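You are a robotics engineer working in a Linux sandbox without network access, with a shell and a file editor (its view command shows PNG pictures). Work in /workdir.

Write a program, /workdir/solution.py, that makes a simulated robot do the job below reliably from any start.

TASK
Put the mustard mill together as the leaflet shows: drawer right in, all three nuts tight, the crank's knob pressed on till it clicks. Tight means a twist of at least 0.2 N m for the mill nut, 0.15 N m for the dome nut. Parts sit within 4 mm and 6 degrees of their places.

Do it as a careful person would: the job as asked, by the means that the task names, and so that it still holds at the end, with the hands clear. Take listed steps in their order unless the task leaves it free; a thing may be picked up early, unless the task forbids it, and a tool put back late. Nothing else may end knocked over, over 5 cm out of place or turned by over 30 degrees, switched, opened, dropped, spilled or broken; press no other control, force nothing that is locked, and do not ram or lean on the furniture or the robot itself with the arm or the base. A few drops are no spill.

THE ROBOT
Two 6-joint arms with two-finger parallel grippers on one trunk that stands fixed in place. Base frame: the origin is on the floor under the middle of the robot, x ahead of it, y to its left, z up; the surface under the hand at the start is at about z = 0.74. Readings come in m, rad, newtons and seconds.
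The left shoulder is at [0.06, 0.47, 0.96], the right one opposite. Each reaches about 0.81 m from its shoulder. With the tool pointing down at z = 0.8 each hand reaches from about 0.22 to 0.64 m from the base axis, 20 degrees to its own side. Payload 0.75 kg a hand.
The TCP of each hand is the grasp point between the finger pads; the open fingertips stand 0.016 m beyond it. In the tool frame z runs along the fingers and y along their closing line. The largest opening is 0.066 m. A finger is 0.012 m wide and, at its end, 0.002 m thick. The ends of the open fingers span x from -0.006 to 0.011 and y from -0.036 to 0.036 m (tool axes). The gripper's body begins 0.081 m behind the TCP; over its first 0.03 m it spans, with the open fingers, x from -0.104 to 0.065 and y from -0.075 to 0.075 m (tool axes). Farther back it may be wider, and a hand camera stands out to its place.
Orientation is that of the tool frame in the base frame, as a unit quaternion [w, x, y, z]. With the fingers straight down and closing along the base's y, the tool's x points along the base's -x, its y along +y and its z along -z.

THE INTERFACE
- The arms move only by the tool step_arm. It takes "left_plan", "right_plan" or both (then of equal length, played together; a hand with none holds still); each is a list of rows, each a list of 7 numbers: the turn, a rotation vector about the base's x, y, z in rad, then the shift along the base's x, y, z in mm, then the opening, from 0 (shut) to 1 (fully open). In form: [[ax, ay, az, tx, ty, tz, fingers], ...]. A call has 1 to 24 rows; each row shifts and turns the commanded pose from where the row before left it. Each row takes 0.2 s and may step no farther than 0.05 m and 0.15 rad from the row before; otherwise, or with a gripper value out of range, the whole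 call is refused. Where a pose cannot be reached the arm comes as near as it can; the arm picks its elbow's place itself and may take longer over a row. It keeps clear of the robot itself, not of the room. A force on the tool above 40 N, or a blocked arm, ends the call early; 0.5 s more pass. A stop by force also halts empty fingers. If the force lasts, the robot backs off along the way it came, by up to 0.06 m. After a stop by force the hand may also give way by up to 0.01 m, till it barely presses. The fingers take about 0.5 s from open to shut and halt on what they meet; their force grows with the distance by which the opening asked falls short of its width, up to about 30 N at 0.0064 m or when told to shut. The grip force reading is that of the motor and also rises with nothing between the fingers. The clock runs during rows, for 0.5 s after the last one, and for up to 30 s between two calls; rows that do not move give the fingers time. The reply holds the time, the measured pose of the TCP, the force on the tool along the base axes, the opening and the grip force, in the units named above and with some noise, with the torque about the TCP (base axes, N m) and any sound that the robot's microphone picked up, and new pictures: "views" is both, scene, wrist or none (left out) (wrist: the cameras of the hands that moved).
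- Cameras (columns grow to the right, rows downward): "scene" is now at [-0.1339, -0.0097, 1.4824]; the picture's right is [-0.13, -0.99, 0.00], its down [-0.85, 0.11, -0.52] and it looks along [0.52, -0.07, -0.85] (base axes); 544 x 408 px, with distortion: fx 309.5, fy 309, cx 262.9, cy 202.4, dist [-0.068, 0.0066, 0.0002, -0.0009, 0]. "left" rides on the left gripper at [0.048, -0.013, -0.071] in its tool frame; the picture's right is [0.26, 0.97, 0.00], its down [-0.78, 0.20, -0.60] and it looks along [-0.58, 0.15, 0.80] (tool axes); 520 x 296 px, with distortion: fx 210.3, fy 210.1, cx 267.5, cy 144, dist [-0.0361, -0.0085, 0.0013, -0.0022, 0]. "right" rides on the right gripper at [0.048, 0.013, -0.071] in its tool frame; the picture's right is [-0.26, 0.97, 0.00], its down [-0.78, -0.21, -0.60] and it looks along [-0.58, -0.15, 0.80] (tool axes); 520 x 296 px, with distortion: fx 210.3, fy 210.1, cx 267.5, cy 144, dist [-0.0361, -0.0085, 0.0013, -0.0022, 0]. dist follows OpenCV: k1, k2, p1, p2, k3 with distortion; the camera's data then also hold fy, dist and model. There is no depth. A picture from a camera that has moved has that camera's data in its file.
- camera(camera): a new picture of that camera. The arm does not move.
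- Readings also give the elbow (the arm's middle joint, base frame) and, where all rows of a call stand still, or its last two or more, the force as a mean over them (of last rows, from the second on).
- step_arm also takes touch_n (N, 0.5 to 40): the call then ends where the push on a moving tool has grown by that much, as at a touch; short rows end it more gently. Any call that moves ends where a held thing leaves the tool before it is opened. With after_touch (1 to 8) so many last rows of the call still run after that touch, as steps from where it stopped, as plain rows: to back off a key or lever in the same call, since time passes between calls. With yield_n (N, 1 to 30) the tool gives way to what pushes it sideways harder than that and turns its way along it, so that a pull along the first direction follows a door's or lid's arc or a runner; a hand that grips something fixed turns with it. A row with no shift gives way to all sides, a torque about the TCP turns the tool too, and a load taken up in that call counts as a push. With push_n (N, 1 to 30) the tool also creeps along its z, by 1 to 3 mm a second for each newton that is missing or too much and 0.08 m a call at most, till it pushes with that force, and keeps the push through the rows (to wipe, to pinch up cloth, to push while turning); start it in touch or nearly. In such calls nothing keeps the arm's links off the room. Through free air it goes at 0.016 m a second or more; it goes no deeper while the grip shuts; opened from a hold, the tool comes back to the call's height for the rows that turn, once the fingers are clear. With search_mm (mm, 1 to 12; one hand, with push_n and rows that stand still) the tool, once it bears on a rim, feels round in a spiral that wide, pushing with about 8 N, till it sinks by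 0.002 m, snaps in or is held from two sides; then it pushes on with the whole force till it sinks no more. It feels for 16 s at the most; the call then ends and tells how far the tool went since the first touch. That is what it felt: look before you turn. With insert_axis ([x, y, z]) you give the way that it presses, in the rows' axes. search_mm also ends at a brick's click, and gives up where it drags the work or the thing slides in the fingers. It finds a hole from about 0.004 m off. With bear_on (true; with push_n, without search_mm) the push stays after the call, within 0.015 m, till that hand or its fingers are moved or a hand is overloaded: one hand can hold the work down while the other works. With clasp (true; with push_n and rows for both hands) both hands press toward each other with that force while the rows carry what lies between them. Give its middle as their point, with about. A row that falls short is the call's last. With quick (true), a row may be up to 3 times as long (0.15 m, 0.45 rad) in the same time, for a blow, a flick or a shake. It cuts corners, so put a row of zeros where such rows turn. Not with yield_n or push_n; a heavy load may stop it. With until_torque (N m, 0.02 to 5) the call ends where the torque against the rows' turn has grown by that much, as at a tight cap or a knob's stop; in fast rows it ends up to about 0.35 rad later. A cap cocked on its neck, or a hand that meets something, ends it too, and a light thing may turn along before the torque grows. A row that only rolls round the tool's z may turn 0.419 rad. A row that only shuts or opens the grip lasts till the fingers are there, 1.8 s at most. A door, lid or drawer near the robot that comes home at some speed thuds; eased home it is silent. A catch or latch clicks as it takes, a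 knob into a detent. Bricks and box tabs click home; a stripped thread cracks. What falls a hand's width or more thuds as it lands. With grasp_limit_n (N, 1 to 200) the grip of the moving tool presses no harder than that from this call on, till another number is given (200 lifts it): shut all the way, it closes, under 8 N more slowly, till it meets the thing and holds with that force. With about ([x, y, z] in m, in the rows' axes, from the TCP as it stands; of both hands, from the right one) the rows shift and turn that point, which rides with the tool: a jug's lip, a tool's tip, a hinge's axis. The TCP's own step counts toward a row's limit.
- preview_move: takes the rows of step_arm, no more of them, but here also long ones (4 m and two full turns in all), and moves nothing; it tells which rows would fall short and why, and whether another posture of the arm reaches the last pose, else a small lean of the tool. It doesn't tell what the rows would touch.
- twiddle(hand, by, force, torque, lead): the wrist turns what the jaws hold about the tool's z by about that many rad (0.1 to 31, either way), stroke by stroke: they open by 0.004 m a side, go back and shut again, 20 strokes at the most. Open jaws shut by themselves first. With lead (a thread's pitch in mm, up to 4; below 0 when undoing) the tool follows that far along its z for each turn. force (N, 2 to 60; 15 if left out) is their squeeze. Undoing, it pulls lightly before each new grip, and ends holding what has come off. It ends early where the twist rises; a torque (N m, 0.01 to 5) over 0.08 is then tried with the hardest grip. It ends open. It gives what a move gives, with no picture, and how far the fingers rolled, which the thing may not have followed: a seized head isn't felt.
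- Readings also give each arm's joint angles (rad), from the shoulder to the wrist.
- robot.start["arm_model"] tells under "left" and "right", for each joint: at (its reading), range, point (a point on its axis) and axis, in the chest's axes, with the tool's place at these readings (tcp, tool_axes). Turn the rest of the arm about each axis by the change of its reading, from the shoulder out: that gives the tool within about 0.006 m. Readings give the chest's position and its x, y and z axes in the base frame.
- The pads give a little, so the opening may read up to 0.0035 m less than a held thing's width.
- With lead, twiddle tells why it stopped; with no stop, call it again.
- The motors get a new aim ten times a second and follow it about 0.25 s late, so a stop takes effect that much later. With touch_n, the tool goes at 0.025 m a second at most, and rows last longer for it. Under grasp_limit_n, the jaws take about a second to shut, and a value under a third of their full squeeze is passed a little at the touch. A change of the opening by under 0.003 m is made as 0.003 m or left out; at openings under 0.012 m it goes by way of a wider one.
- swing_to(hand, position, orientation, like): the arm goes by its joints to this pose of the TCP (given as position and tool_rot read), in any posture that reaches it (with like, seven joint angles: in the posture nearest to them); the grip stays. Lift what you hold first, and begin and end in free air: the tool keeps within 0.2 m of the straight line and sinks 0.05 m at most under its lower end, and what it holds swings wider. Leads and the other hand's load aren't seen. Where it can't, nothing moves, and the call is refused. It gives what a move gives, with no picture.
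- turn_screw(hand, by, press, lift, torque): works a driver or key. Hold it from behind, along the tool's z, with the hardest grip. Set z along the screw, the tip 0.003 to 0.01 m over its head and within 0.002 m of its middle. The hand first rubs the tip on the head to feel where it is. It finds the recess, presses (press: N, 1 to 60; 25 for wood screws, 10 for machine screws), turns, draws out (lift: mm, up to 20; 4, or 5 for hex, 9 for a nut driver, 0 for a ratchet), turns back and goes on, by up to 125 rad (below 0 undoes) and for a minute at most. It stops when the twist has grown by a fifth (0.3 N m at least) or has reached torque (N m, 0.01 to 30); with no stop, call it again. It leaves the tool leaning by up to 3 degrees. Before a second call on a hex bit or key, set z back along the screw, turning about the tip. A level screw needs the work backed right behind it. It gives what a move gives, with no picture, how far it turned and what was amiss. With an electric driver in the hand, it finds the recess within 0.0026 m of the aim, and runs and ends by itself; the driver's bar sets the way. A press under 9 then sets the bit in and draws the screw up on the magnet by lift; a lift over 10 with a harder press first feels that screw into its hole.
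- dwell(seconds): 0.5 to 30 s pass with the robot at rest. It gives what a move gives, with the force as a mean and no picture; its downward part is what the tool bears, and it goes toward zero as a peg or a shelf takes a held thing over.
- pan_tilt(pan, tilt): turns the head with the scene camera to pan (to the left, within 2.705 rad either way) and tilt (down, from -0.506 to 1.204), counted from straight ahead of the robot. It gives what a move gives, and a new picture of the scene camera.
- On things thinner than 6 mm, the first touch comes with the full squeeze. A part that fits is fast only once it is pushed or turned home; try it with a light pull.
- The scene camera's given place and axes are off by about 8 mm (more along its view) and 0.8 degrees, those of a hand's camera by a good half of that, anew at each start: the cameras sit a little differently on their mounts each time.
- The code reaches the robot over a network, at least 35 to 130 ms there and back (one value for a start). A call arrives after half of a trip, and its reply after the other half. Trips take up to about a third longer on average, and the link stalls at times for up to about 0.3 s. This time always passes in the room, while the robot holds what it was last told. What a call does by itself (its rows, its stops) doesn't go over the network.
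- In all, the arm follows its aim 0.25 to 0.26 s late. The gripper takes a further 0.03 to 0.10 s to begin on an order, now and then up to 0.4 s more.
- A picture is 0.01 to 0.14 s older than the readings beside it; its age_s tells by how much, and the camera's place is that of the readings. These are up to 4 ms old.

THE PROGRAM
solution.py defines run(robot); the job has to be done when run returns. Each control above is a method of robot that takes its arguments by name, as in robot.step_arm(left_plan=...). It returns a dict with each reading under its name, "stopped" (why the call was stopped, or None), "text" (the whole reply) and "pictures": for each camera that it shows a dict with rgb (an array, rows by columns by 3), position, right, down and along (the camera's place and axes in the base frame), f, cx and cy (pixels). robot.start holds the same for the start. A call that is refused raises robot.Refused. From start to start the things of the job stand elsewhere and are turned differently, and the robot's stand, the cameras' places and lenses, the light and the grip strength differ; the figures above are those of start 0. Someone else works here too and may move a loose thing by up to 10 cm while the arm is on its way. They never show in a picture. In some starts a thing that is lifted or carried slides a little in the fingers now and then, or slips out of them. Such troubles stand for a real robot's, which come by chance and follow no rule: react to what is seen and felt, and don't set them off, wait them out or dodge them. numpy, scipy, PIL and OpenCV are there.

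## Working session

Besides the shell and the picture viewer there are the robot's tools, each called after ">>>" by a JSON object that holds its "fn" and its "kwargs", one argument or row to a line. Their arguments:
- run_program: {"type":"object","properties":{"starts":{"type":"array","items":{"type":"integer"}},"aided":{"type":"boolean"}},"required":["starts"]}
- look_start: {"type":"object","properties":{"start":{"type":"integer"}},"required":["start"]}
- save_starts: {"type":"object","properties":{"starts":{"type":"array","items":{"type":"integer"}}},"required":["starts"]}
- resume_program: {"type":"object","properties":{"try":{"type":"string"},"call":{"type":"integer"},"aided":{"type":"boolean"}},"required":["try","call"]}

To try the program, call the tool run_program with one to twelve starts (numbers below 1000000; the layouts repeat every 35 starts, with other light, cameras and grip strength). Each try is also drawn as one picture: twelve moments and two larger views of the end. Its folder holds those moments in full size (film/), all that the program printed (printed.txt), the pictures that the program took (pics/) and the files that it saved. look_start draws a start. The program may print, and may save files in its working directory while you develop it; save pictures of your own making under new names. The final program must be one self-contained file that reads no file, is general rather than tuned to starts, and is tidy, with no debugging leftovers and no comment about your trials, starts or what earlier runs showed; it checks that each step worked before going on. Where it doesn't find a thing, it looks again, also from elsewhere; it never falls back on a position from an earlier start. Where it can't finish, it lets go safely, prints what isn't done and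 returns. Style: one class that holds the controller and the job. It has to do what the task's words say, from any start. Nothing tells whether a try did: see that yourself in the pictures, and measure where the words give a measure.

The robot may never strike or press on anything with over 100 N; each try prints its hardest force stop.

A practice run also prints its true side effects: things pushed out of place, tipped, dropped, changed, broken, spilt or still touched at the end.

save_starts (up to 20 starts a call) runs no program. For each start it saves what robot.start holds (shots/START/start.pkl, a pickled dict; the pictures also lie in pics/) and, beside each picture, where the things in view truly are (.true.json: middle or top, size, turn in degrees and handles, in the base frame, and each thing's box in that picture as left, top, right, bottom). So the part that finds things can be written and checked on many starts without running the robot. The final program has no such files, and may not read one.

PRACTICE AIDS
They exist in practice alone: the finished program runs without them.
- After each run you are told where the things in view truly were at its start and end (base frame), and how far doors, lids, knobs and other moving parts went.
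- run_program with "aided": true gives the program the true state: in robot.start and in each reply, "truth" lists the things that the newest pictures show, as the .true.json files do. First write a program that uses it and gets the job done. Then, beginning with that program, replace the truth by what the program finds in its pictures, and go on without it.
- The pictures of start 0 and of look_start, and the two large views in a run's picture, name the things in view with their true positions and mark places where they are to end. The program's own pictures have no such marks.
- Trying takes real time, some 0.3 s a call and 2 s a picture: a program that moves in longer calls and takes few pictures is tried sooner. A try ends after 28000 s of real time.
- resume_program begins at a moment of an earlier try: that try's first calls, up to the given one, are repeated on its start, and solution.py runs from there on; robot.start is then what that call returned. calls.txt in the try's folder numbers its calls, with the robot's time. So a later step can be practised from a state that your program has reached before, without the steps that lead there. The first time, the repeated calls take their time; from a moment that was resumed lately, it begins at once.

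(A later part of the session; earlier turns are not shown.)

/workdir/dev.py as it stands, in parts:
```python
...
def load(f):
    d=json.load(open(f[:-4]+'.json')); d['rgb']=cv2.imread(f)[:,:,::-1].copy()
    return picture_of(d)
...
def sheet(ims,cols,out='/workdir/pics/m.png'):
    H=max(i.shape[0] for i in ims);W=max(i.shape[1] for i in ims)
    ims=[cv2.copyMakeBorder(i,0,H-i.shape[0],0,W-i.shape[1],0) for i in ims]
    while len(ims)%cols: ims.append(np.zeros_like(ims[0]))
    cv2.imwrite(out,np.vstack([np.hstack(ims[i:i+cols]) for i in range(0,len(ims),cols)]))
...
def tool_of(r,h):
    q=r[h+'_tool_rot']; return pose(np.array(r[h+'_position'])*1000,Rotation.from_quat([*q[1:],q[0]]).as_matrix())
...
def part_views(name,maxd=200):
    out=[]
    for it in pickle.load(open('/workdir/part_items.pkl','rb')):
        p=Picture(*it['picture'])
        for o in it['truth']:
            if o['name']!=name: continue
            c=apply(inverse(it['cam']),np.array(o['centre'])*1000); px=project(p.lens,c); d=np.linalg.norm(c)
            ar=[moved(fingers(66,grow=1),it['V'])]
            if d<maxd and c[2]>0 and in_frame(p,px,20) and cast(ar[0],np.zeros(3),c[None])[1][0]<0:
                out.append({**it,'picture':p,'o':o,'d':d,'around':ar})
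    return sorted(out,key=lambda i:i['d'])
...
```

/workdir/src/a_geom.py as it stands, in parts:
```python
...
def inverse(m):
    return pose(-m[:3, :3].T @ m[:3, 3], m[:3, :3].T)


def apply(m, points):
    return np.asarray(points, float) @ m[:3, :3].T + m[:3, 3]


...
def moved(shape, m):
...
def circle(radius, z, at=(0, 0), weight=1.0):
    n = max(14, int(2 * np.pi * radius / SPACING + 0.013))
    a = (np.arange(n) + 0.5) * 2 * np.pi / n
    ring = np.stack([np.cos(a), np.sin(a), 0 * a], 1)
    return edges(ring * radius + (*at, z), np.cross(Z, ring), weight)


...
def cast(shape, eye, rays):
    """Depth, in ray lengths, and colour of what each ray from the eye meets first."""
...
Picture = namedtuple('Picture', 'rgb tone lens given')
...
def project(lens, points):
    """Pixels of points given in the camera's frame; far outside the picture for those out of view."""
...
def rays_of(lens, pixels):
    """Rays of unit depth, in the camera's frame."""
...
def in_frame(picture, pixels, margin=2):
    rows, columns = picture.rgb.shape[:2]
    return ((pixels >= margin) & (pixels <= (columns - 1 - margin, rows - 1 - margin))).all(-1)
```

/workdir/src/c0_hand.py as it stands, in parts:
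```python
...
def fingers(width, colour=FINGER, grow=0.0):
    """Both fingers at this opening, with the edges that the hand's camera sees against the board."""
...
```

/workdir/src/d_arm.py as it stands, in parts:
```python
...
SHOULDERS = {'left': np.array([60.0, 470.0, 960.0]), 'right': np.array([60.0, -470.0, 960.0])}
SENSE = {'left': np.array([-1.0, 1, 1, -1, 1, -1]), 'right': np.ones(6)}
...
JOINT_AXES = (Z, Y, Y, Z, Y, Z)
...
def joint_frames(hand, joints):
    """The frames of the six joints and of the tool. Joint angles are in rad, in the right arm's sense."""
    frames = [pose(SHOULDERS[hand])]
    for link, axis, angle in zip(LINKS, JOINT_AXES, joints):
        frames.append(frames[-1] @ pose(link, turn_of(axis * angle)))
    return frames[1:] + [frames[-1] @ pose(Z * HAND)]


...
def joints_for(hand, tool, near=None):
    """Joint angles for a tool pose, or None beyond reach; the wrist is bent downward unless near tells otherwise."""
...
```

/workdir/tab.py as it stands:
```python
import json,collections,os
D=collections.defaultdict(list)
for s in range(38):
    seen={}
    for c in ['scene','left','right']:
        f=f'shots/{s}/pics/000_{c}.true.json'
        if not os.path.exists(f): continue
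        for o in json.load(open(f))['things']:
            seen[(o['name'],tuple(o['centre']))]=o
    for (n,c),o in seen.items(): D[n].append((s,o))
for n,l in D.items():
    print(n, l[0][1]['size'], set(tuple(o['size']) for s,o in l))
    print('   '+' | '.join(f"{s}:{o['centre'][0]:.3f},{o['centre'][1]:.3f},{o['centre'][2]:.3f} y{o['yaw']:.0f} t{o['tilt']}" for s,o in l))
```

View /workdir/pics/m.png

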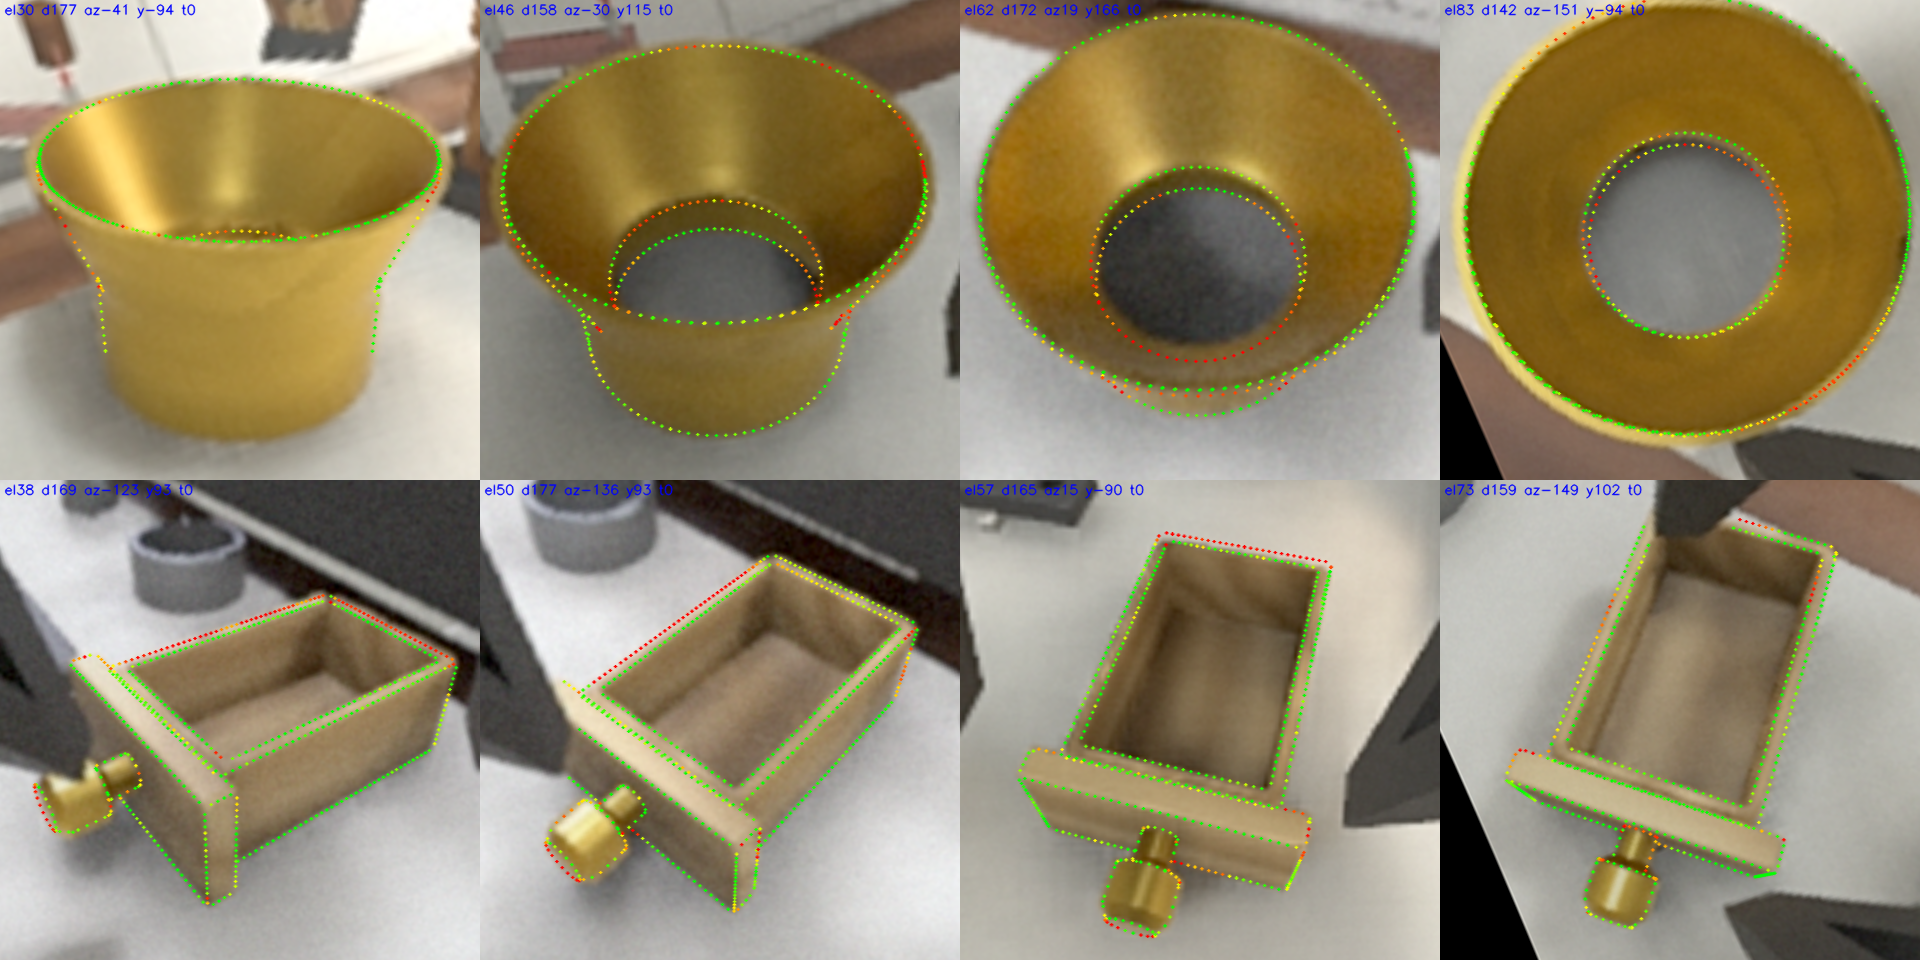

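```bash
cd /workdir && cat > t_c.py <<'EOF'
exec(open('dev.py').read())
out=pickle.load(open('runs/010_start1/out.pkl','rb'))
q0=None
for j,cmd,T,q,F in out[:60]:
    qc=joints_for('right',cmd,q); qm=joints_for('right',T,q)
    if q0 is None: q0=qm
    print(j,np.round((qc-q0)*1000).astype(int),np.round((qm-q0)*1000,1),'lag',np.round((qm-qc)*1000).astype(int),F)
EOF
python3 t_c.py | sed -n '1,20p;41,60p'
```

```text
0 [ -3  -8 -15   3   0   0] [0. 0. 0. 0. 0. 0.] lag [ 3  8 15 -3  0  0] [-3.8, -4.3, 3.2]
0 [ -3  -2 -27   3   6   0] [-0.9  5.1 -4.1  3.2  1.5 -4.5] lag [ 2  7 23  0 -4 -4] [-9.2, -9.7, 1.5]
0 [ -3   5 -39   4  11   0] [ -0.1  13.  -18.5  -0.9  10.3   1.2] lag [ 3  8 20 -4 -1  2] [-9.3, -9.8, 2.1]
0 [ -3  11 -50   4  17  -1] [ -0.4  18.9 -28.6  -0.5  14.5   0.6] lag [ 3  8 22 -4 -2  1] [-9.8, -9.4, 2.8]
0 [ -3  17 -62   4  22  -1] [ -1.   24.8 -41.4   0.3  21.4  -0.7] lag [ 2  8 21 -3 -1  0] [-10.0, -8.9, 1.6]
0 [ -3  11 -50   4  17  -1] [ -1.   25.2 -42.2   0.3  21.8  -0.7] lag [ 2 14  8 -3  5  0] [-2.3, -2.1, 1.0]
0 [ -3   5 -39   4  11   0] [ -0.9  25.3 -41.6  -1.3  19.3   0.7] lag [ 2 21 -3 -5  8  1] [5.0, 3.9, 1.9]
0 [ -3  -2 -27   3   6   0] [ -0.4  24.9 -27.1  -1.8  11.7   2.4] lag [ 3 27  0 -5  6  3] [7.5, 6.8, -0.6]
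0 [ -3  -8 -15   3   0   0] [ -1.1  22.3 -17.9   1.1   0.6  -3.1] lag [ 2 30 -2 -2  0 -3] [10.4, 9.3, -2.1]
0 [ -3 -14  -4   3  -5   0] [-0.8 14.9 -4.4 -3.2 -4.8  0.5] lag [ 2 29  0 -6  0  1] [10.8, 9.2, -2.2]
0 [ -3 -20   7   3 -11   0] [-1.3 10.8  7.5 -2.  -6.6 -0.9] lag [ 2 31  0 -5  4 -1] [10.3, 9.2, -2.4]
0 [ -3 -26  19   3 -16   0] [ -2.1   6.3  22.7   1.3 -13.2  -3.3] lag [ 1 32  4 -2  3 -4] [9.8, 9.3, -4.8]
0 [ -3 -32  30   3 -21   0] [ -1.1   1.8  35.7  -3.9 -20.9   1.6] lag [ 2 34  6 -7  0  1] [10.8, 9.7, -4.7]
0 [ -3 -38  41   3 -26   0] [ -1.4  -1.3  44.3  -1.  -22.4  -0.1] lag [ 1 37  3 -4  4 -1] [11.2, 9.1, -4.9]
0 [ -3 -44  52   3 -31   1] [ -1.9  -7.3  55.7   1.8 -30.2  -2.7] lag [ 1 37  4 -1  1 -3] [11.4, 9.5, -5.0]
0 [ -3 -38  41   3 -26   0] [ -1.9  -7.9  56.4   1.8 -30.4  -2.7] lag [ 1 30 15 -1 -4 -3] [3.5, 3.4, -5.4]
0 [ -3 -32  30   3 -21   0] [ -2.3  -7.1  47.7   2.5 -22.5  -3.7] lag [ 0 25 18  0 -2 -4] [-4.8, -4.8, -2.2]
0 [ -3 -26  19   3 -16   0] [ -1.7  -7.9  38.6  -0.2 -15.    0.1] lag [ 1 18 20 -3  1  0] [-5.7, -5.5, -1.8]
0 [ -3 -20   7   3 -11   0] [ -1.9  -7.4  27.3  -0.2 -10.9  -0.8] lag [ 1 13 20 -3  0 -1] [-7.3, -7.0, 0.2]
0 [ -3 -14  -4   3  -5   0] [-2.  -7.2 18.7  0.8 -6.7 -1.8] lag [ 1  7 23 -2 -1 -2] [-9.2, -8.9, 1.3]
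2 [ -3 -17  -5   3  -1   0] [-7.5 -0.6  5.8  0.7  0.4 -2.6] lag [-5 17 11 -3  1 -2] [-0.6, -2.2, -0.2]
2 [ -3 -21  -7   3   4   0] [-7.1 -1.8  8.4 -1.   3.7 -0.2] lag [-4 19 15 -4  0  0] [-3.1, -5.0, -1.4]
2 [ -3 -24  -8   3   9   0] [-7.9 -2.   8.3  4.3  9.5 -4.9] lag [-5 22 17  1  1 -5] [-4.4, -5.2, -1.3]
2 [ -3 -27 -10   4  14   0] [-7.  -2.   8.  -0.3 10.4 -0.7] lag [-4 25 18 -4 -3  0] [1.5, -0.2, -2.7]
2 [ -3 -30 -11   4  18   0] [-7.2 -1.8  6.1 -0.1 19.3  0.4] lag [-4 29 17 -4  1  1] [-1.8, -2.7, -3.9]
2 [ -3 -27 -10   4  14   0] [-7.8 -2.1  6.   4.5 18.5 -4.4] lag [-5 25 16  1  5 -4] [1.1, -1.0, -2.2]
2 [ -3 -24  -8   3   9   0] [-7.5 -2.5  5.6  5.  14.9 -4.4] lag [-5 21 14  2  6 -4] [-1.2, -2.4, -0.9]
2 [ -3 -21  -7   3   4   0] [-7.  -2.1  6.5  3.1  7.  -1.3] lag [-4 18 13  0  3 -1] [2.6, 0.5, -0.5]
2 [ -3 -17  -5   3  -1   0] [-6.6 -2.2  6.2  1.2  5.5  0.6] lag [-4 15 12 -2  6  1] [-2.6, -4.1, 1.9]
2 [ -3 -14  -4   3  -5   0] [-7.3 -2.   5.8  4.6  2.7 -3.4] lag [-4 12 10  1  8 -3] [-6.2, -6.5, 2.0]
2 [ -3 -11  -3   3 -10   0] [-6.7 -2.1  7.1  4.7 -4.8 -5.5] lag [-4  8 10  2  5 -5] [-2.7, -3.4, 3.0]
2 [ -3  -7  -1   3 -15   0] [-6.4  1.9  4.9  1.8 -8.7 -1.1] lag [-4  9  6 -1  6 -1] [-1.8, -2.6, 3.5]
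2 [ -3  -4   0   3 -19   0] [ -5.6   3.9   4.4  -2.2 -13.8   2.7] lag [-3  8  5 -5  5  3] [1.3, 0.9, 3.9]
2 [ -3   0   1   3 -24   0] [ -6.    7.9   5.5  -0.3 -19.2  -1.8] lag [-3  8  5 -3  5 -2] [1.3, -0.1, 4.1]
2 [ -3   3   2   3 -28   0] [ -6.6  10.2  10.2   2.7 -28.7  -4.6] lag [-4  7  8  0  0 -5] [1.3, 0.7, 3.8]
2 [ -3   0   1   3 -24   0] [ -6.1  10.7   9.   -0.4 -25.5  -1.7] lag [-3 11  8 -3 -2 -2] [1.9, 0.8, 2.5]
2 [ -3  -4   0   3 -19   0] [ -5.5  11.    8.1  -1.7 -18.5   2.5] lag [-3 15  8 -5  1  2] [2.7, 0.6, 0.2]
2 [ -3  -7  -1   3 -15   0] [ -5.2  10.4   8.5  -2.2 -13.3   2. ] lag [-2 18 10 -5  1  2] [3.5, 2.8, -0.6]
2 [ -3 -11  -3   3 -10   0] [-5.3 10.7  8.7 -3.2 -9.   3.3] lag [-2 21 11 -6  1  3] [1.8, -0.5, -1.6]
2 [ -3 -14  -4   3  -5   0] [-6.2 10.9  7.3  2.3 -2.5 -1.8] lag [-3 25 11 -1  3 -2] [-0.2, -1.6, -1.6]
```

```bash
cd /workdir && cat > t_c2.py <<'EOF'
exec(open('dev.py').read())
def torques(F):
    ms=[(1,F[1][:3,3]*.3+F[2][:3,3]*.7,0.8),(2,F[2][:3,3]*.5+F[4][:3,3]*.5,0.8),(4,F[4][:3,3]*.5+F[6][:3,3]*.5,0.3),(5,apply(F[6],(-15,0,-100)),0.6)]
    return np.array([sum(np.cross(c-F[j][:3,3],-Z*9.81e-3*m)@(F[j][:3,:3]@JOINT_AXES[j]) for k,c,m in ms if k>=j) for j in range(6)])
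for run in ('011_start2','011_start4','011_start7','011_start20'):
    L=pickle.load(open(f'runs/{run}/log.pkl','rb'))
    for h in SHOULDERS:
        D=[];prev=None
        for n,k,r in L:
            if 'aim_'+h not in r: continue
            q=np.delete(r[h+'_joint angles'],2)*SENSE[h]; qc=joints_for(h,r['aim_'+h],q); qm=joints_for(h,tool_of(r,h),q)
            if prev is not None: D.append((qm-qc,qm-prev,torques(joint_frames(h,qm)),len(k[h+'_plan'])))
            prev=qm
        lag,mv,tq,n=map(np.array,zip(*D)); s=''
        for j in range(6):
            ok=np.abs(mv[:,j])>.03; sg=np.sign(mv[ok,j]); t=tq[ok,j]
            A=np.stack([1+0*sg,-sg,t,-sg*abs(t)],1); c=np.linalg.solve(A.T@A+np.diag([.3,.01,.05,.05]),A.T@(lag[ok,j]*1000))
            s+=f' | {c[0]:.0f} {c[1]:.1f} {c[2]:.1f} {c[3]:.1f} ({np.std(lag[ok,j]*1000-A@c):.1f})'
        print(run[4:],h[0],s)
print(tq.mean(0),tq.std(0))
EOF
python3 t_c2.py
```

```text
start2 l  | 2 4.7 0.0 0.0 (2.4) | -1 1.4 2.8 1.4 (4.8) | -2 16.0 2.4 -2.2 (11.3) | 0 2.0 18.2 5.6 (4.6) | 1 2.1 6.9 6.9 (6.2) | 4 8.9 -1.2 1.1 (5.9)
start2 r  | -0 4.2 0.0 0.0 (2.6) | 4 3.9 2.1 1.1 (5.2) | -6 1.6 4.8 2.1 (7.7) | -1 1.3 6.5 7.0 (3.1) | -2 3.3 4.1 -7.1 (5.3) | -1 6.0 1.0 -1.2 (5.0)
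start4 l  | 2 4.0 0.0 0.0 (1.8) | 3 3.1 2.1 1.3 (2.7) | 2 2.2 2.6 2.3 (5.7) | -0 0.7 11.6 9.1 (3.1) | -2 3.5 8.9 1.6 (3.9) | 3 6.6 -2.8 -2.0 (4.4)
start4 r  | 1 4.0 0.0 0.0 (2.5) | 5 1.2 1.9 1.5 (2.8) | -9 7.2 5.6 0.8 (4.8) | 0 2.9 8.0 2.9 (3.7) | -1 2.8 6.4 3.0 (4.5) | -1 6.5 -2.4 -0.8 (3.9)
start7 l  | -0 4.0 0.0 0.0 (2.8) | 2 2.3 2.3 1.4 (2.8) | -3 -1.2 3.6 2.7 (4.2) | 2 2.1 6.0 7.7 (5.9) | -1 2.0 -0.2 4.1 (3.6) | -0 8.0 -6.0 -2.0 (6.9)
start7 r  | 0 4.1 0.0 0.0 (2.9) | 2 2.4 2.4 1.3 (3.6) | -1 9.6 3.1 -0.2 (6.4) | -0 2.8 5.9 -0.8 (3.1) | -2 3.3 -0.8 1.7 (4.7) | -1 6.7 -2.8 -1.8 (4.2)
start20 l  | 1 3.0 0.0 0.0 (2.9) | 3 -2.5 2.1 2.1 (4.8) | -6 -4.1 4.8 4.1 (8.0) | 2 4.4 5.0 -3.2 (3.4) | -1 1.7 1.9 6.5 (5.5) | 0 5.0 0.8 -1.7 (3.7)
start20 r  | -0 4.5 0.0 0.0 (2.4) | -2 0.9 3.0 1.5 (3.4) | 4 3.9 1.0 1.5 (6.5) | -0 2.4 10.1 2.5 (3.1) | 0 2.5 5.1 1.9 (4.7) | -0 6.3 3.2 -2.1 (4.3)
[ 0.    5.91  2.83 -0.04 -0.16  0.  ] [0.   1.21 0.72 0.13 0.27 0.01]
```

```bash
cd /workdir && cat > t_o.py <<'EOF'
exec(open('dev.py').read())
L=pickle.load(open('part_items.pkl','rb')); ims=[]
for run,zz in (('011_start4',6),('011_start7',6)):
    s=2; ys=np.arange(400,-400,-1/s); xs=np.arange(100,-240,-1/s)
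    P=np.stack([*np.meshgrid(xs,ys,indexing='ij'),np.full((len(xs),len(ys)),zz)],-1); best=np.zeros(P.shape[:2]); im=np.zeros(P.shape,np.float32)
    for it in L:
        if it['run']!=run: continue
        p=Picture(*it['picture']); V=inverse(it['cam'])@it['W']; Q=apply(V,P); px=project(p.lens,Q)
        g=np.stack(np.meshgrid(np.arange(0,520,4),np.arange(0,296,4)),-1)
        m=(cast(moved(fingers(66,grow=1.5),it['V']),np.zeros(3),rays_of(p.lens,g.reshape(-1,2)))[1]<0).reshape(g.shape[:2]).astype(np.float32)
        e=inverse(V)[:3,3]; d=np.linalg.norm(P-e,axis=-1); w=((e[2]-zz)/d)**3/d*in_frame(p,px)*(Q[...,2]>10)*(cv2.remap(m,(px/4).astype(np.float32),None,1)>.99)
        k=w>best; best[k]=w[k]; im[k]=cv2.remap(p.rgb,px.astype(np.float32),None,cv2.INTER_CUBIC)[k]
    im=np.ascontiguousarray(np.clip(255*(np.clip(im,0,255)/255)**1.3,0,255).astype(np.uint8)[:,:,::-1])
    for x in range(-220,100,20):
        cv2.putText(im,str(x),(0,(100-x)*s+4),0,.35,(255,0,0))
        for y in range(-380,400,20): cv2.circle(im,((400-y)*s,(100-x)*s),1,(255,0,0),-1)
    for y in range(-360,400,40): cv2.putText(im,str(y),((400-y)*s-10,10),0,.35,(255,0,0))
    ims.append(im)
sheet(ims,1)
EOF
python3 t_o.py; head -5 runs/011_start4/calls.txt; python3 tab.py | grep -A1 leaflet
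```

```text
1 0.8 s swing_to
2 1.5 s swing_to
3 3.9 s step_arm
4 6.9 s step_arm
5 10.1 s step_arm
mustard mill leaflet [0.42, 0.193, 0.265] {(0.42, 0.193, 0.265)}
   0:0.751,-0.061,0.873 y-100 t0 | 6:0.703,-0.048,0.873 y-80 t0 | 7:0.748,-0.011,0.873 y-83 t0 | 12:0.731,-0.149,0.873 y-92 t0 | 13:0.746,-0.009,0.873 y-88 t0 | 16:0.730,-0.239,0.873 y-85 t0 | 20:0.637,-0.126,0.873 y-87 t0 | 24:0.722,-0.152,0.873 y-93 t0 | 31:0.748,-0.100,0.873 y-99 t0 | 32:0.699,-0.065,0.873 y-101 t0 | 37:0.747,-0.065,0.873 y-86 t0
```

View /workdir/pics/m.png

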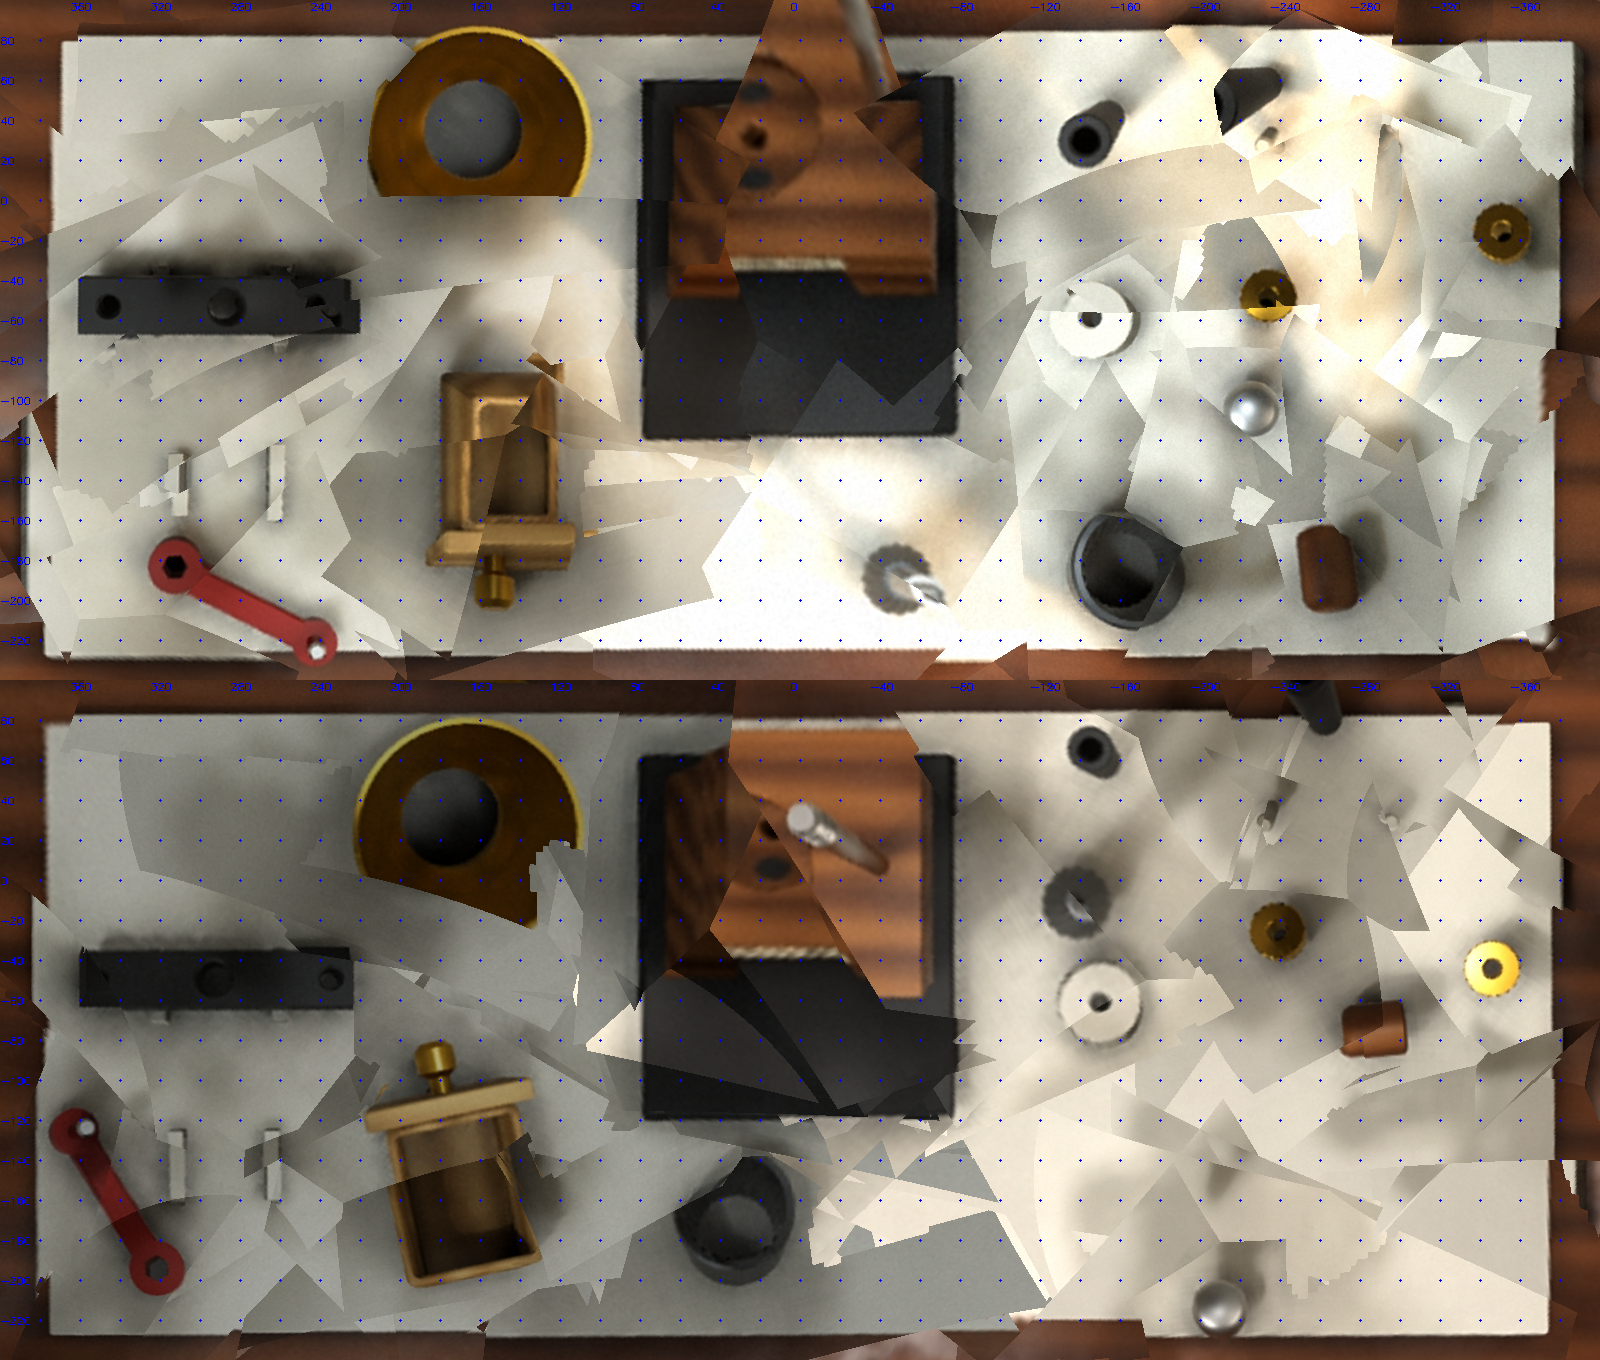

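```bash
cd /workdir && ls && wc -l src/* && cat src/a_geom.py
```

```text
body_items.pkl
body_items2.pkl
dev.py
e1.py
e2.py
kin.py
lib0.py
m_body.py
mk.sh
mont.py
part_items.pkl
pics
runs
shots
solution.py
src
start0
t1.py
t_b.py
t_body.py
t_c.py
t_c2.py
t_f.py
t_fing.py
t_k.py
t_k2.py
t_l.py
t_m.py
t_o.py
t_p.py
t_v.py
t_x.py
tab.py
x_base.py
zoom.py
  282 src/a_geom.py
  148 src/b_fit.py
   18 src/c0_hand.py
   44 src/d_arm.py
  492 total
"""Puts the mustard mill together.

Lengths are in mm, angles in degrees unless a name says otherwise, poses are 4x4 matrices.
The hand cameras are located by fitting edge models of the mill and its parts to their pictures,
so that each part is steered onto its seat by what the camera sees, not by the joint readings.
"""
import itertools
from collections import namedtuple

import cv2
import numpy as np
from scipy import ndimage
from scipy.optimize import least_squares
from scipy.spatial import ConvexHull
from scipy.spatial.transform import Rotation

# ---------------------------------------------------------------- poses

X, Y, Z = np.eye(3)


def unit(v):
    v = np.asarray(v, float)
    return v / np.maximum(np.linalg.norm(v, axis=-1, keepdims=True), 1e-12)


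def turn(axis, degrees):
    return cv2.Rodrigues(unit(axis) * np.radians(degrees))[0]


def turn_of(vector):
    return cv2.Rodrigues(np.array(vector, float))[0]


def vector_of(rotation):
    """Rotation vector in rad."""
    return Rotation.from_matrix(rotation).as_rotvec()


def turn_between(a, b):
    """The shortest rotation that takes direction a to direction b."""
    a, b = unit(a), unit(b)
    cross = np.cross(a, b)
    if np.linalg.norm(cross) < 1e-9:
        return np.eye(3) if a @ b > 0 else turn(np.cross(a, X if abs(a[0]) < 0.9 else Y), 180)
    return turn_of(unit(cross) * np.arctan2(np.linalg.norm(cross), a @ b))


def angle_between(a, b):
    return np.degrees(np.arccos(np.clip(unit(a) @ unit(b), -1, 1)))


def pose(place=(0, 0, 0), rotation=None):
    m = np.eye(4)
    m[:3, 3] = place
    if rotation is not None:
        m[:3, :3] = rotation
    return m


def inverse(m):
    return pose(-m[:3, :3].T @ m[:3, 3], m[:3, :3].T)


def apply(m, points):
    return np.asarray(points, float) @ m[:3, :3].T + m[:3, 3]


def turned_about(point, rotation):
    return pose(np.asarray(point) - rotation @ point, rotation)


def heading(v):
    return np.degrees(np.arctan2(v[1], v[0]))


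def level(degrees):
    return np.array([np.cos(np.radians(degrees)), np.sin(np.radians(degrees)), 0.0])


def wrap(degrees, period=360.0):
    return (degrees + period / 2) % period - period / 2


# ---------------------------------------------------------------- shapes

# points and tangents sample the edges. An edge with the normals of its two faces shows only as an outline.
# flanks are turned surfaces, whose outline depends on the view; blocks (convex) and lathes are the solids.
Shape = namedtuple('Shape', 'points tangents faces weights flanks blocks lathes')
NOTHING = Shape(np.zeros((0, 3)), np.zeros((0, 3)), np.zeros((0, 2, 3)), np.zeros(0), [], [], [])
SPACING = 2.0


def edges(points, tangents, weight):
    return Shape(points, tangents, np.zeros((len(points), 2, 3)), np.full(len(points), float(weight)), [], [], [])


def join(*shapes):
    shapes = (NOTHING, *shapes)
    return Shape(*(np.concatenate([s[i] for s in shapes]) for i in range(4)),
                 *(sum((s[i] for s in shapes), []) for i in range(4, 7)))


def bare(shape):
    """The solids of a shape without its edges."""
    return NOTHING._replace(blocks=shape.blocks, lathes=shape.lathes)


def moved(shape, m):
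    back, rotation = inverse(m), m[:3, :3].T
    blocks = [(planes @ back, colour, [(apply(m, c), a @ rotation, r) for c, a, r in bores])
              for planes, colour, bores in shape.blocks]
    flanks, lathes = ([(m @ frame, *rest) for frame, *rest in items] for items in (shape.flanks, shape.lathes))
    return Shape(apply(m, shape.points), shape.tangents @ rotation, shape.faces @ rotation, shape.weights,
                 flanks, blocks, lathes)


def line(a, b, weight=1.0, spacing=SPACING):
    a, b = np.array(a, float), np.array(b, float)
    n = max(1, int(np.linalg.norm(b - a) / spacing + 0.013))
    share = (np.arange(n)[:, None] + 1.0) / (n + 1)
    return edges(a + share * (b - a), np.tile(unit(b - a), (n, 1)), weight)


def outline(corners, z, weight=1.0, spacing=SPACING):
    return join(*(line((*a, z), (*b, z), weight, spacing) for a, b in zip(corners, np.roll(corners, -1, 0))))


def circle(radius, z, at=(0, 0), weight=1.0):
    n = max(14, int(2 * np.pi * radius / SPACING + 0.013))
    a = (np.arange(n) + 0.5) * 2 * np.pi / n
    ring = np.stack([np.cos(a), np.sin(a), 0 * a], 1)
    return edges(ring * radius + (*at, z), np.cross(Z, ring), weight)


def block(corners, colour, bores=()):
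    """The convex solid around the corners, less the bores (x, y, radius) along z; it has no edges."""
    planes = np.unique(np.round(ConvexHull(corners).equations, 6), axis=0)
    holes = [(np.array([x, y, 0.0]), Z, r) for x, y, r in bores]
    return NOTHING._replace(blocks=[(planes, colour, holes)])


def prism(corners, z0, z1, colour, weight=1.0, spacing=SPACING, bores=()):
    solid = block([(*c, z) for c in corners for z in (z0, z1)], colour, bores)
    if not weight:
        return solid
    uprights = [line((*c, z0), (*c, z1), weight, spacing) for c in corners]
    return join(solid, outline(corners, z0, weight, spacing), outline(corners, z1, weight, spacing), *uprights)


def rectangle(x0, x1, y0, y1):
    return [(x0, y0), (x1, y0), (x1, y1), (x0, y1)]


def box(x0, x1, y0, y1, z0, z1, colour, weight=1.0, spacing=SPACING, bores=()):
    return prism(rectangle(x0, x1, y0, y1), z0, z1, colour, weight, spacing, bores)


def lathe(profile, colour, at=(0, 0), weight=1.0):
    """A turned solid about z. The profile's points are (radius, z, weight of the edge there; 0 for a smooth bend)."""
    frame = pose((*at, 0))
    cuts = np.array([(*a[:2], *b[:2]) for a, b in zip(profile, profile[1:])], float)
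    flanks = [(frame, *cut, weight) for cut in cuts if cut[3] - cut[1] > 1.2 and min(cut[0], cut[2]) > 0]
    circles = []
    for i, (r, z, sharp) in enumerate(profile):
        if r > 0 and sharp:
            circles.append(circle(r, z, at, sharp))
        elif r > 0 and 0 < i < len(cuts):
            rim = circle(r, z, at, weight)
            out = np.cross(rim.tangents, Z)
            faces = [(z1 - z0) * out + (r0 - r1) * Z for r0, z0, r1, z1 in cuts[i - 1:i + 1]]
            circles.append(rim._replace(faces=np.stack(faces, 1)))
    return join(NOTHING._replace(flanks=flanks, lathes=[(frame, cuts, colour)]), *circles)


def edges_seen_from(shape, eye):
    """The edge samples of a shape, with the outlines that its turned surfaces have for this eye."""
    shown = (shape.faces * (shape.points - eye)[:, None]).sum(2).prod(1) <= 0
    points, tangents, weights = [shape.points[shown]], [shape.tangents[shown]], [shape.weights[shown]]
    for frame, r0, z0, r1, z1, weight in shape.flanks:
        ex, ey, ez = (eye - frame[:3, 3]) @ frame[:3, :3]
        cosine = (r0 + (r1 - r0) * (ez - z0) / (z1 - z0)) / max(np.hypot(ex, ey), 1e-6)
        if abs(cosine) > 0.97:
            continue
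        n = max(1, int(np.hypot(r1 - r0, z1 - z0) / SPACING + 0.013))
        share = (np.arange(n)[:, None] + 0.5) / n
        for side in (-1, 1):
            a = np.arctan2(ey, ex) + side * np.arccos(cosine)
            low, high = apply(frame, [(r * np.cos(a), r * np.sin(a), z) for r, z in ((r0, z0), (r1, z1))])
            points.append(low + share * (high - low))
            tangents.append(np.tile(unit(high - low), (n, 1)))
            weights.append(np.full(n, weight))
    return np.concatenate(points), np.concatenate(tangents), np.concatenate(weights)


def cast(shape, eye, rays):
    """Depth, in ray lengths, and colour of what each ray from the eye meets first."""
    depth, colours = np.full(len(rays), np.inf), np.full(len(rays), -1)
    with np.errstate(divide='ignore', invalid='ignore'):
        for planes, colour, bores in shape.blocks:
            slope = rays @ planes[:, :3].T
            t = -(planes[:, :3] @ eye + planes[:, 3]) / slope
            near = np.where(slope < 0, t, -np.inf).max(1)
            far = np.where(slope >= 0, t, np.inf).min(1)
            for centre, axis, radius in bores:
                e, d = np.cross(eye - centre, axis), np.cross(rays, axis)
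                a, b, c = (d * d).sum(1), d @ e, e @ e - radius ** 2
                inside = a * near ** 2 + 2 * b * near + c < 0
                near = np.where(inside, (np.sqrt(b * b - a * c) - b) / a, near)
            hit = (near < far) & (near > 0) & (near < depth)
            depth[hit], colours[hit] = near[hit], colour
        for frame, cuts, colour in shape.lathes:
            e, d = (eye - frame[:3, 3]) @ frame[:3, :3], rays @ frame[:3, :3]
            middle = Z * (cuts[:, 1].min() + cuts[:, 3].max()) / 2
            size = np.hypot(cuts[:, [0, 2]], cuts[:, [1, 3]] - middle[2]).max() + 0.1
            close = np.flatnonzero((e - middle) @ (e - middle) - (d @ (e - middle)) ** 2 / (d * d).sum(1) < size ** 2)
            if not len(close):
                continue
            dx, dy, dz = d[close].T[:, :, None]
            r0, z0, r1, z1 = cuts.T
            flat = np.abs(z1 - z0) < 1e-6
            k = (r1 - r0) / np.where(flat, 1, z1 - z0)
            r = r0 + k * (e[2] - z0)
            a = dx * dx + dy * dy - (k * dz) ** 2
            b = e[0] * dx + e[1] * dy - r * k * dz
            root = np.sqrt(b * b - a * (e[0] ** 2 + e[1] ** 2 - r * r))
            t = (z0 - e[2]) / dz
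            out = np.hypot(e[0] + t * dx, e[1] + t * dy)
            best = np.where(flat & ((out - r0) * (out - r1) <= 0) & (t > 0), t, np.inf)
            for t in ((-b - root) / a, (-b + root) / a):
                z = e[2] + t * dz
                best = np.minimum(best, np.where(~flat & ((z - z0) * (z - z1) <= 0) & (t > 0), t, np.inf))
            best = best.min(1)
            hit = best < depth[close]
            depth[close[hit]], colours[close[hit]] = best[hit], colour
    return depth, colours


# ---------------------------------------------------------------- pictures

# lens is (fx, fy, cx, cy, k1, k2, p1, p2); given is the camera's pose as the robot reckons it
Picture = namedtuple('Picture', 'rgb tone lens given')


def picture_of(data):
    rgb = np.asarray(data['rgb'], np.float32)
    lens = (data['f'], data.get('fy', data['f']), data['cx'], data['cy'], *np.asarray(data.get('dist', np.zeros(4)))[:4])
    axes = Rotation.from_matrix(np.array([data['right'], data['down'], data['along']]).T).as_matrix()
    tone = cv2.GaussianBlur(np.log(rgb + 40.0), (0, 0), 0.6)
    return Picture(rgb, tone, lens, pose(np.asarray(data['position']) * 1000, axes))


def project(lens, points):
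    """Pixels of points given in the camera's frame; far outside the picture for those out of view."""
    fx, fy, cx, cy, k1, k2, p1, p2 = lens
    z = np.maximum(points[..., 2], 1e-3)
    x, y = points[..., 0] / z, points[..., 1] / z
    rr = np.minimum(x * x + y * y, 2.9)
    bend = 1 + k1 * rr + k2 * rr * rr
    return np.stack([cx + fx * (x * bend + 2 * p1 * x * y + p2 * (rr + 2 * x * x)),
                     cy + fy * (y * bend + 2 * p2 * x * y + p1 * (rr + 2 * y * y))], -1)


def rays_of(lens, pixels):
    """Rays of unit depth, in the camera's frame."""
    pixels = np.asarray(pixels, float)
    rays = np.concatenate([(pixels - lens[2:4]) / lens[:2], np.ones(pixels.shape[:-1] + (1,))], -1)
    for _ in range(12):
        rays[..., :2] += (pixels - project(lens, rays)) / lens[:2]
    return rays


def sample(image, pixels):
    flat = pixels.reshape(-1, 2).astype(np.float32)
    grid = np.resize(flat, (-(-len(flat) // 512), 512, 2))
    values = cv2.remap(image, grid, None, cv2.INTER_LINEAR, borderMode=cv2.BORDER_REPLICATE)
    return values.reshape((-1,) + image.shape[2:])[:len(flat)].reshape(pixels.shape[:-1] + image.shape[2:])


def in_frame(picture, pixels, margin=2):
    rows, columns = picture.rgb.shape[:2]
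    return ((pixels >= margin) & (pixels <= (columns - 1 - margin, rows - 1 - margin))).all(-1)
```

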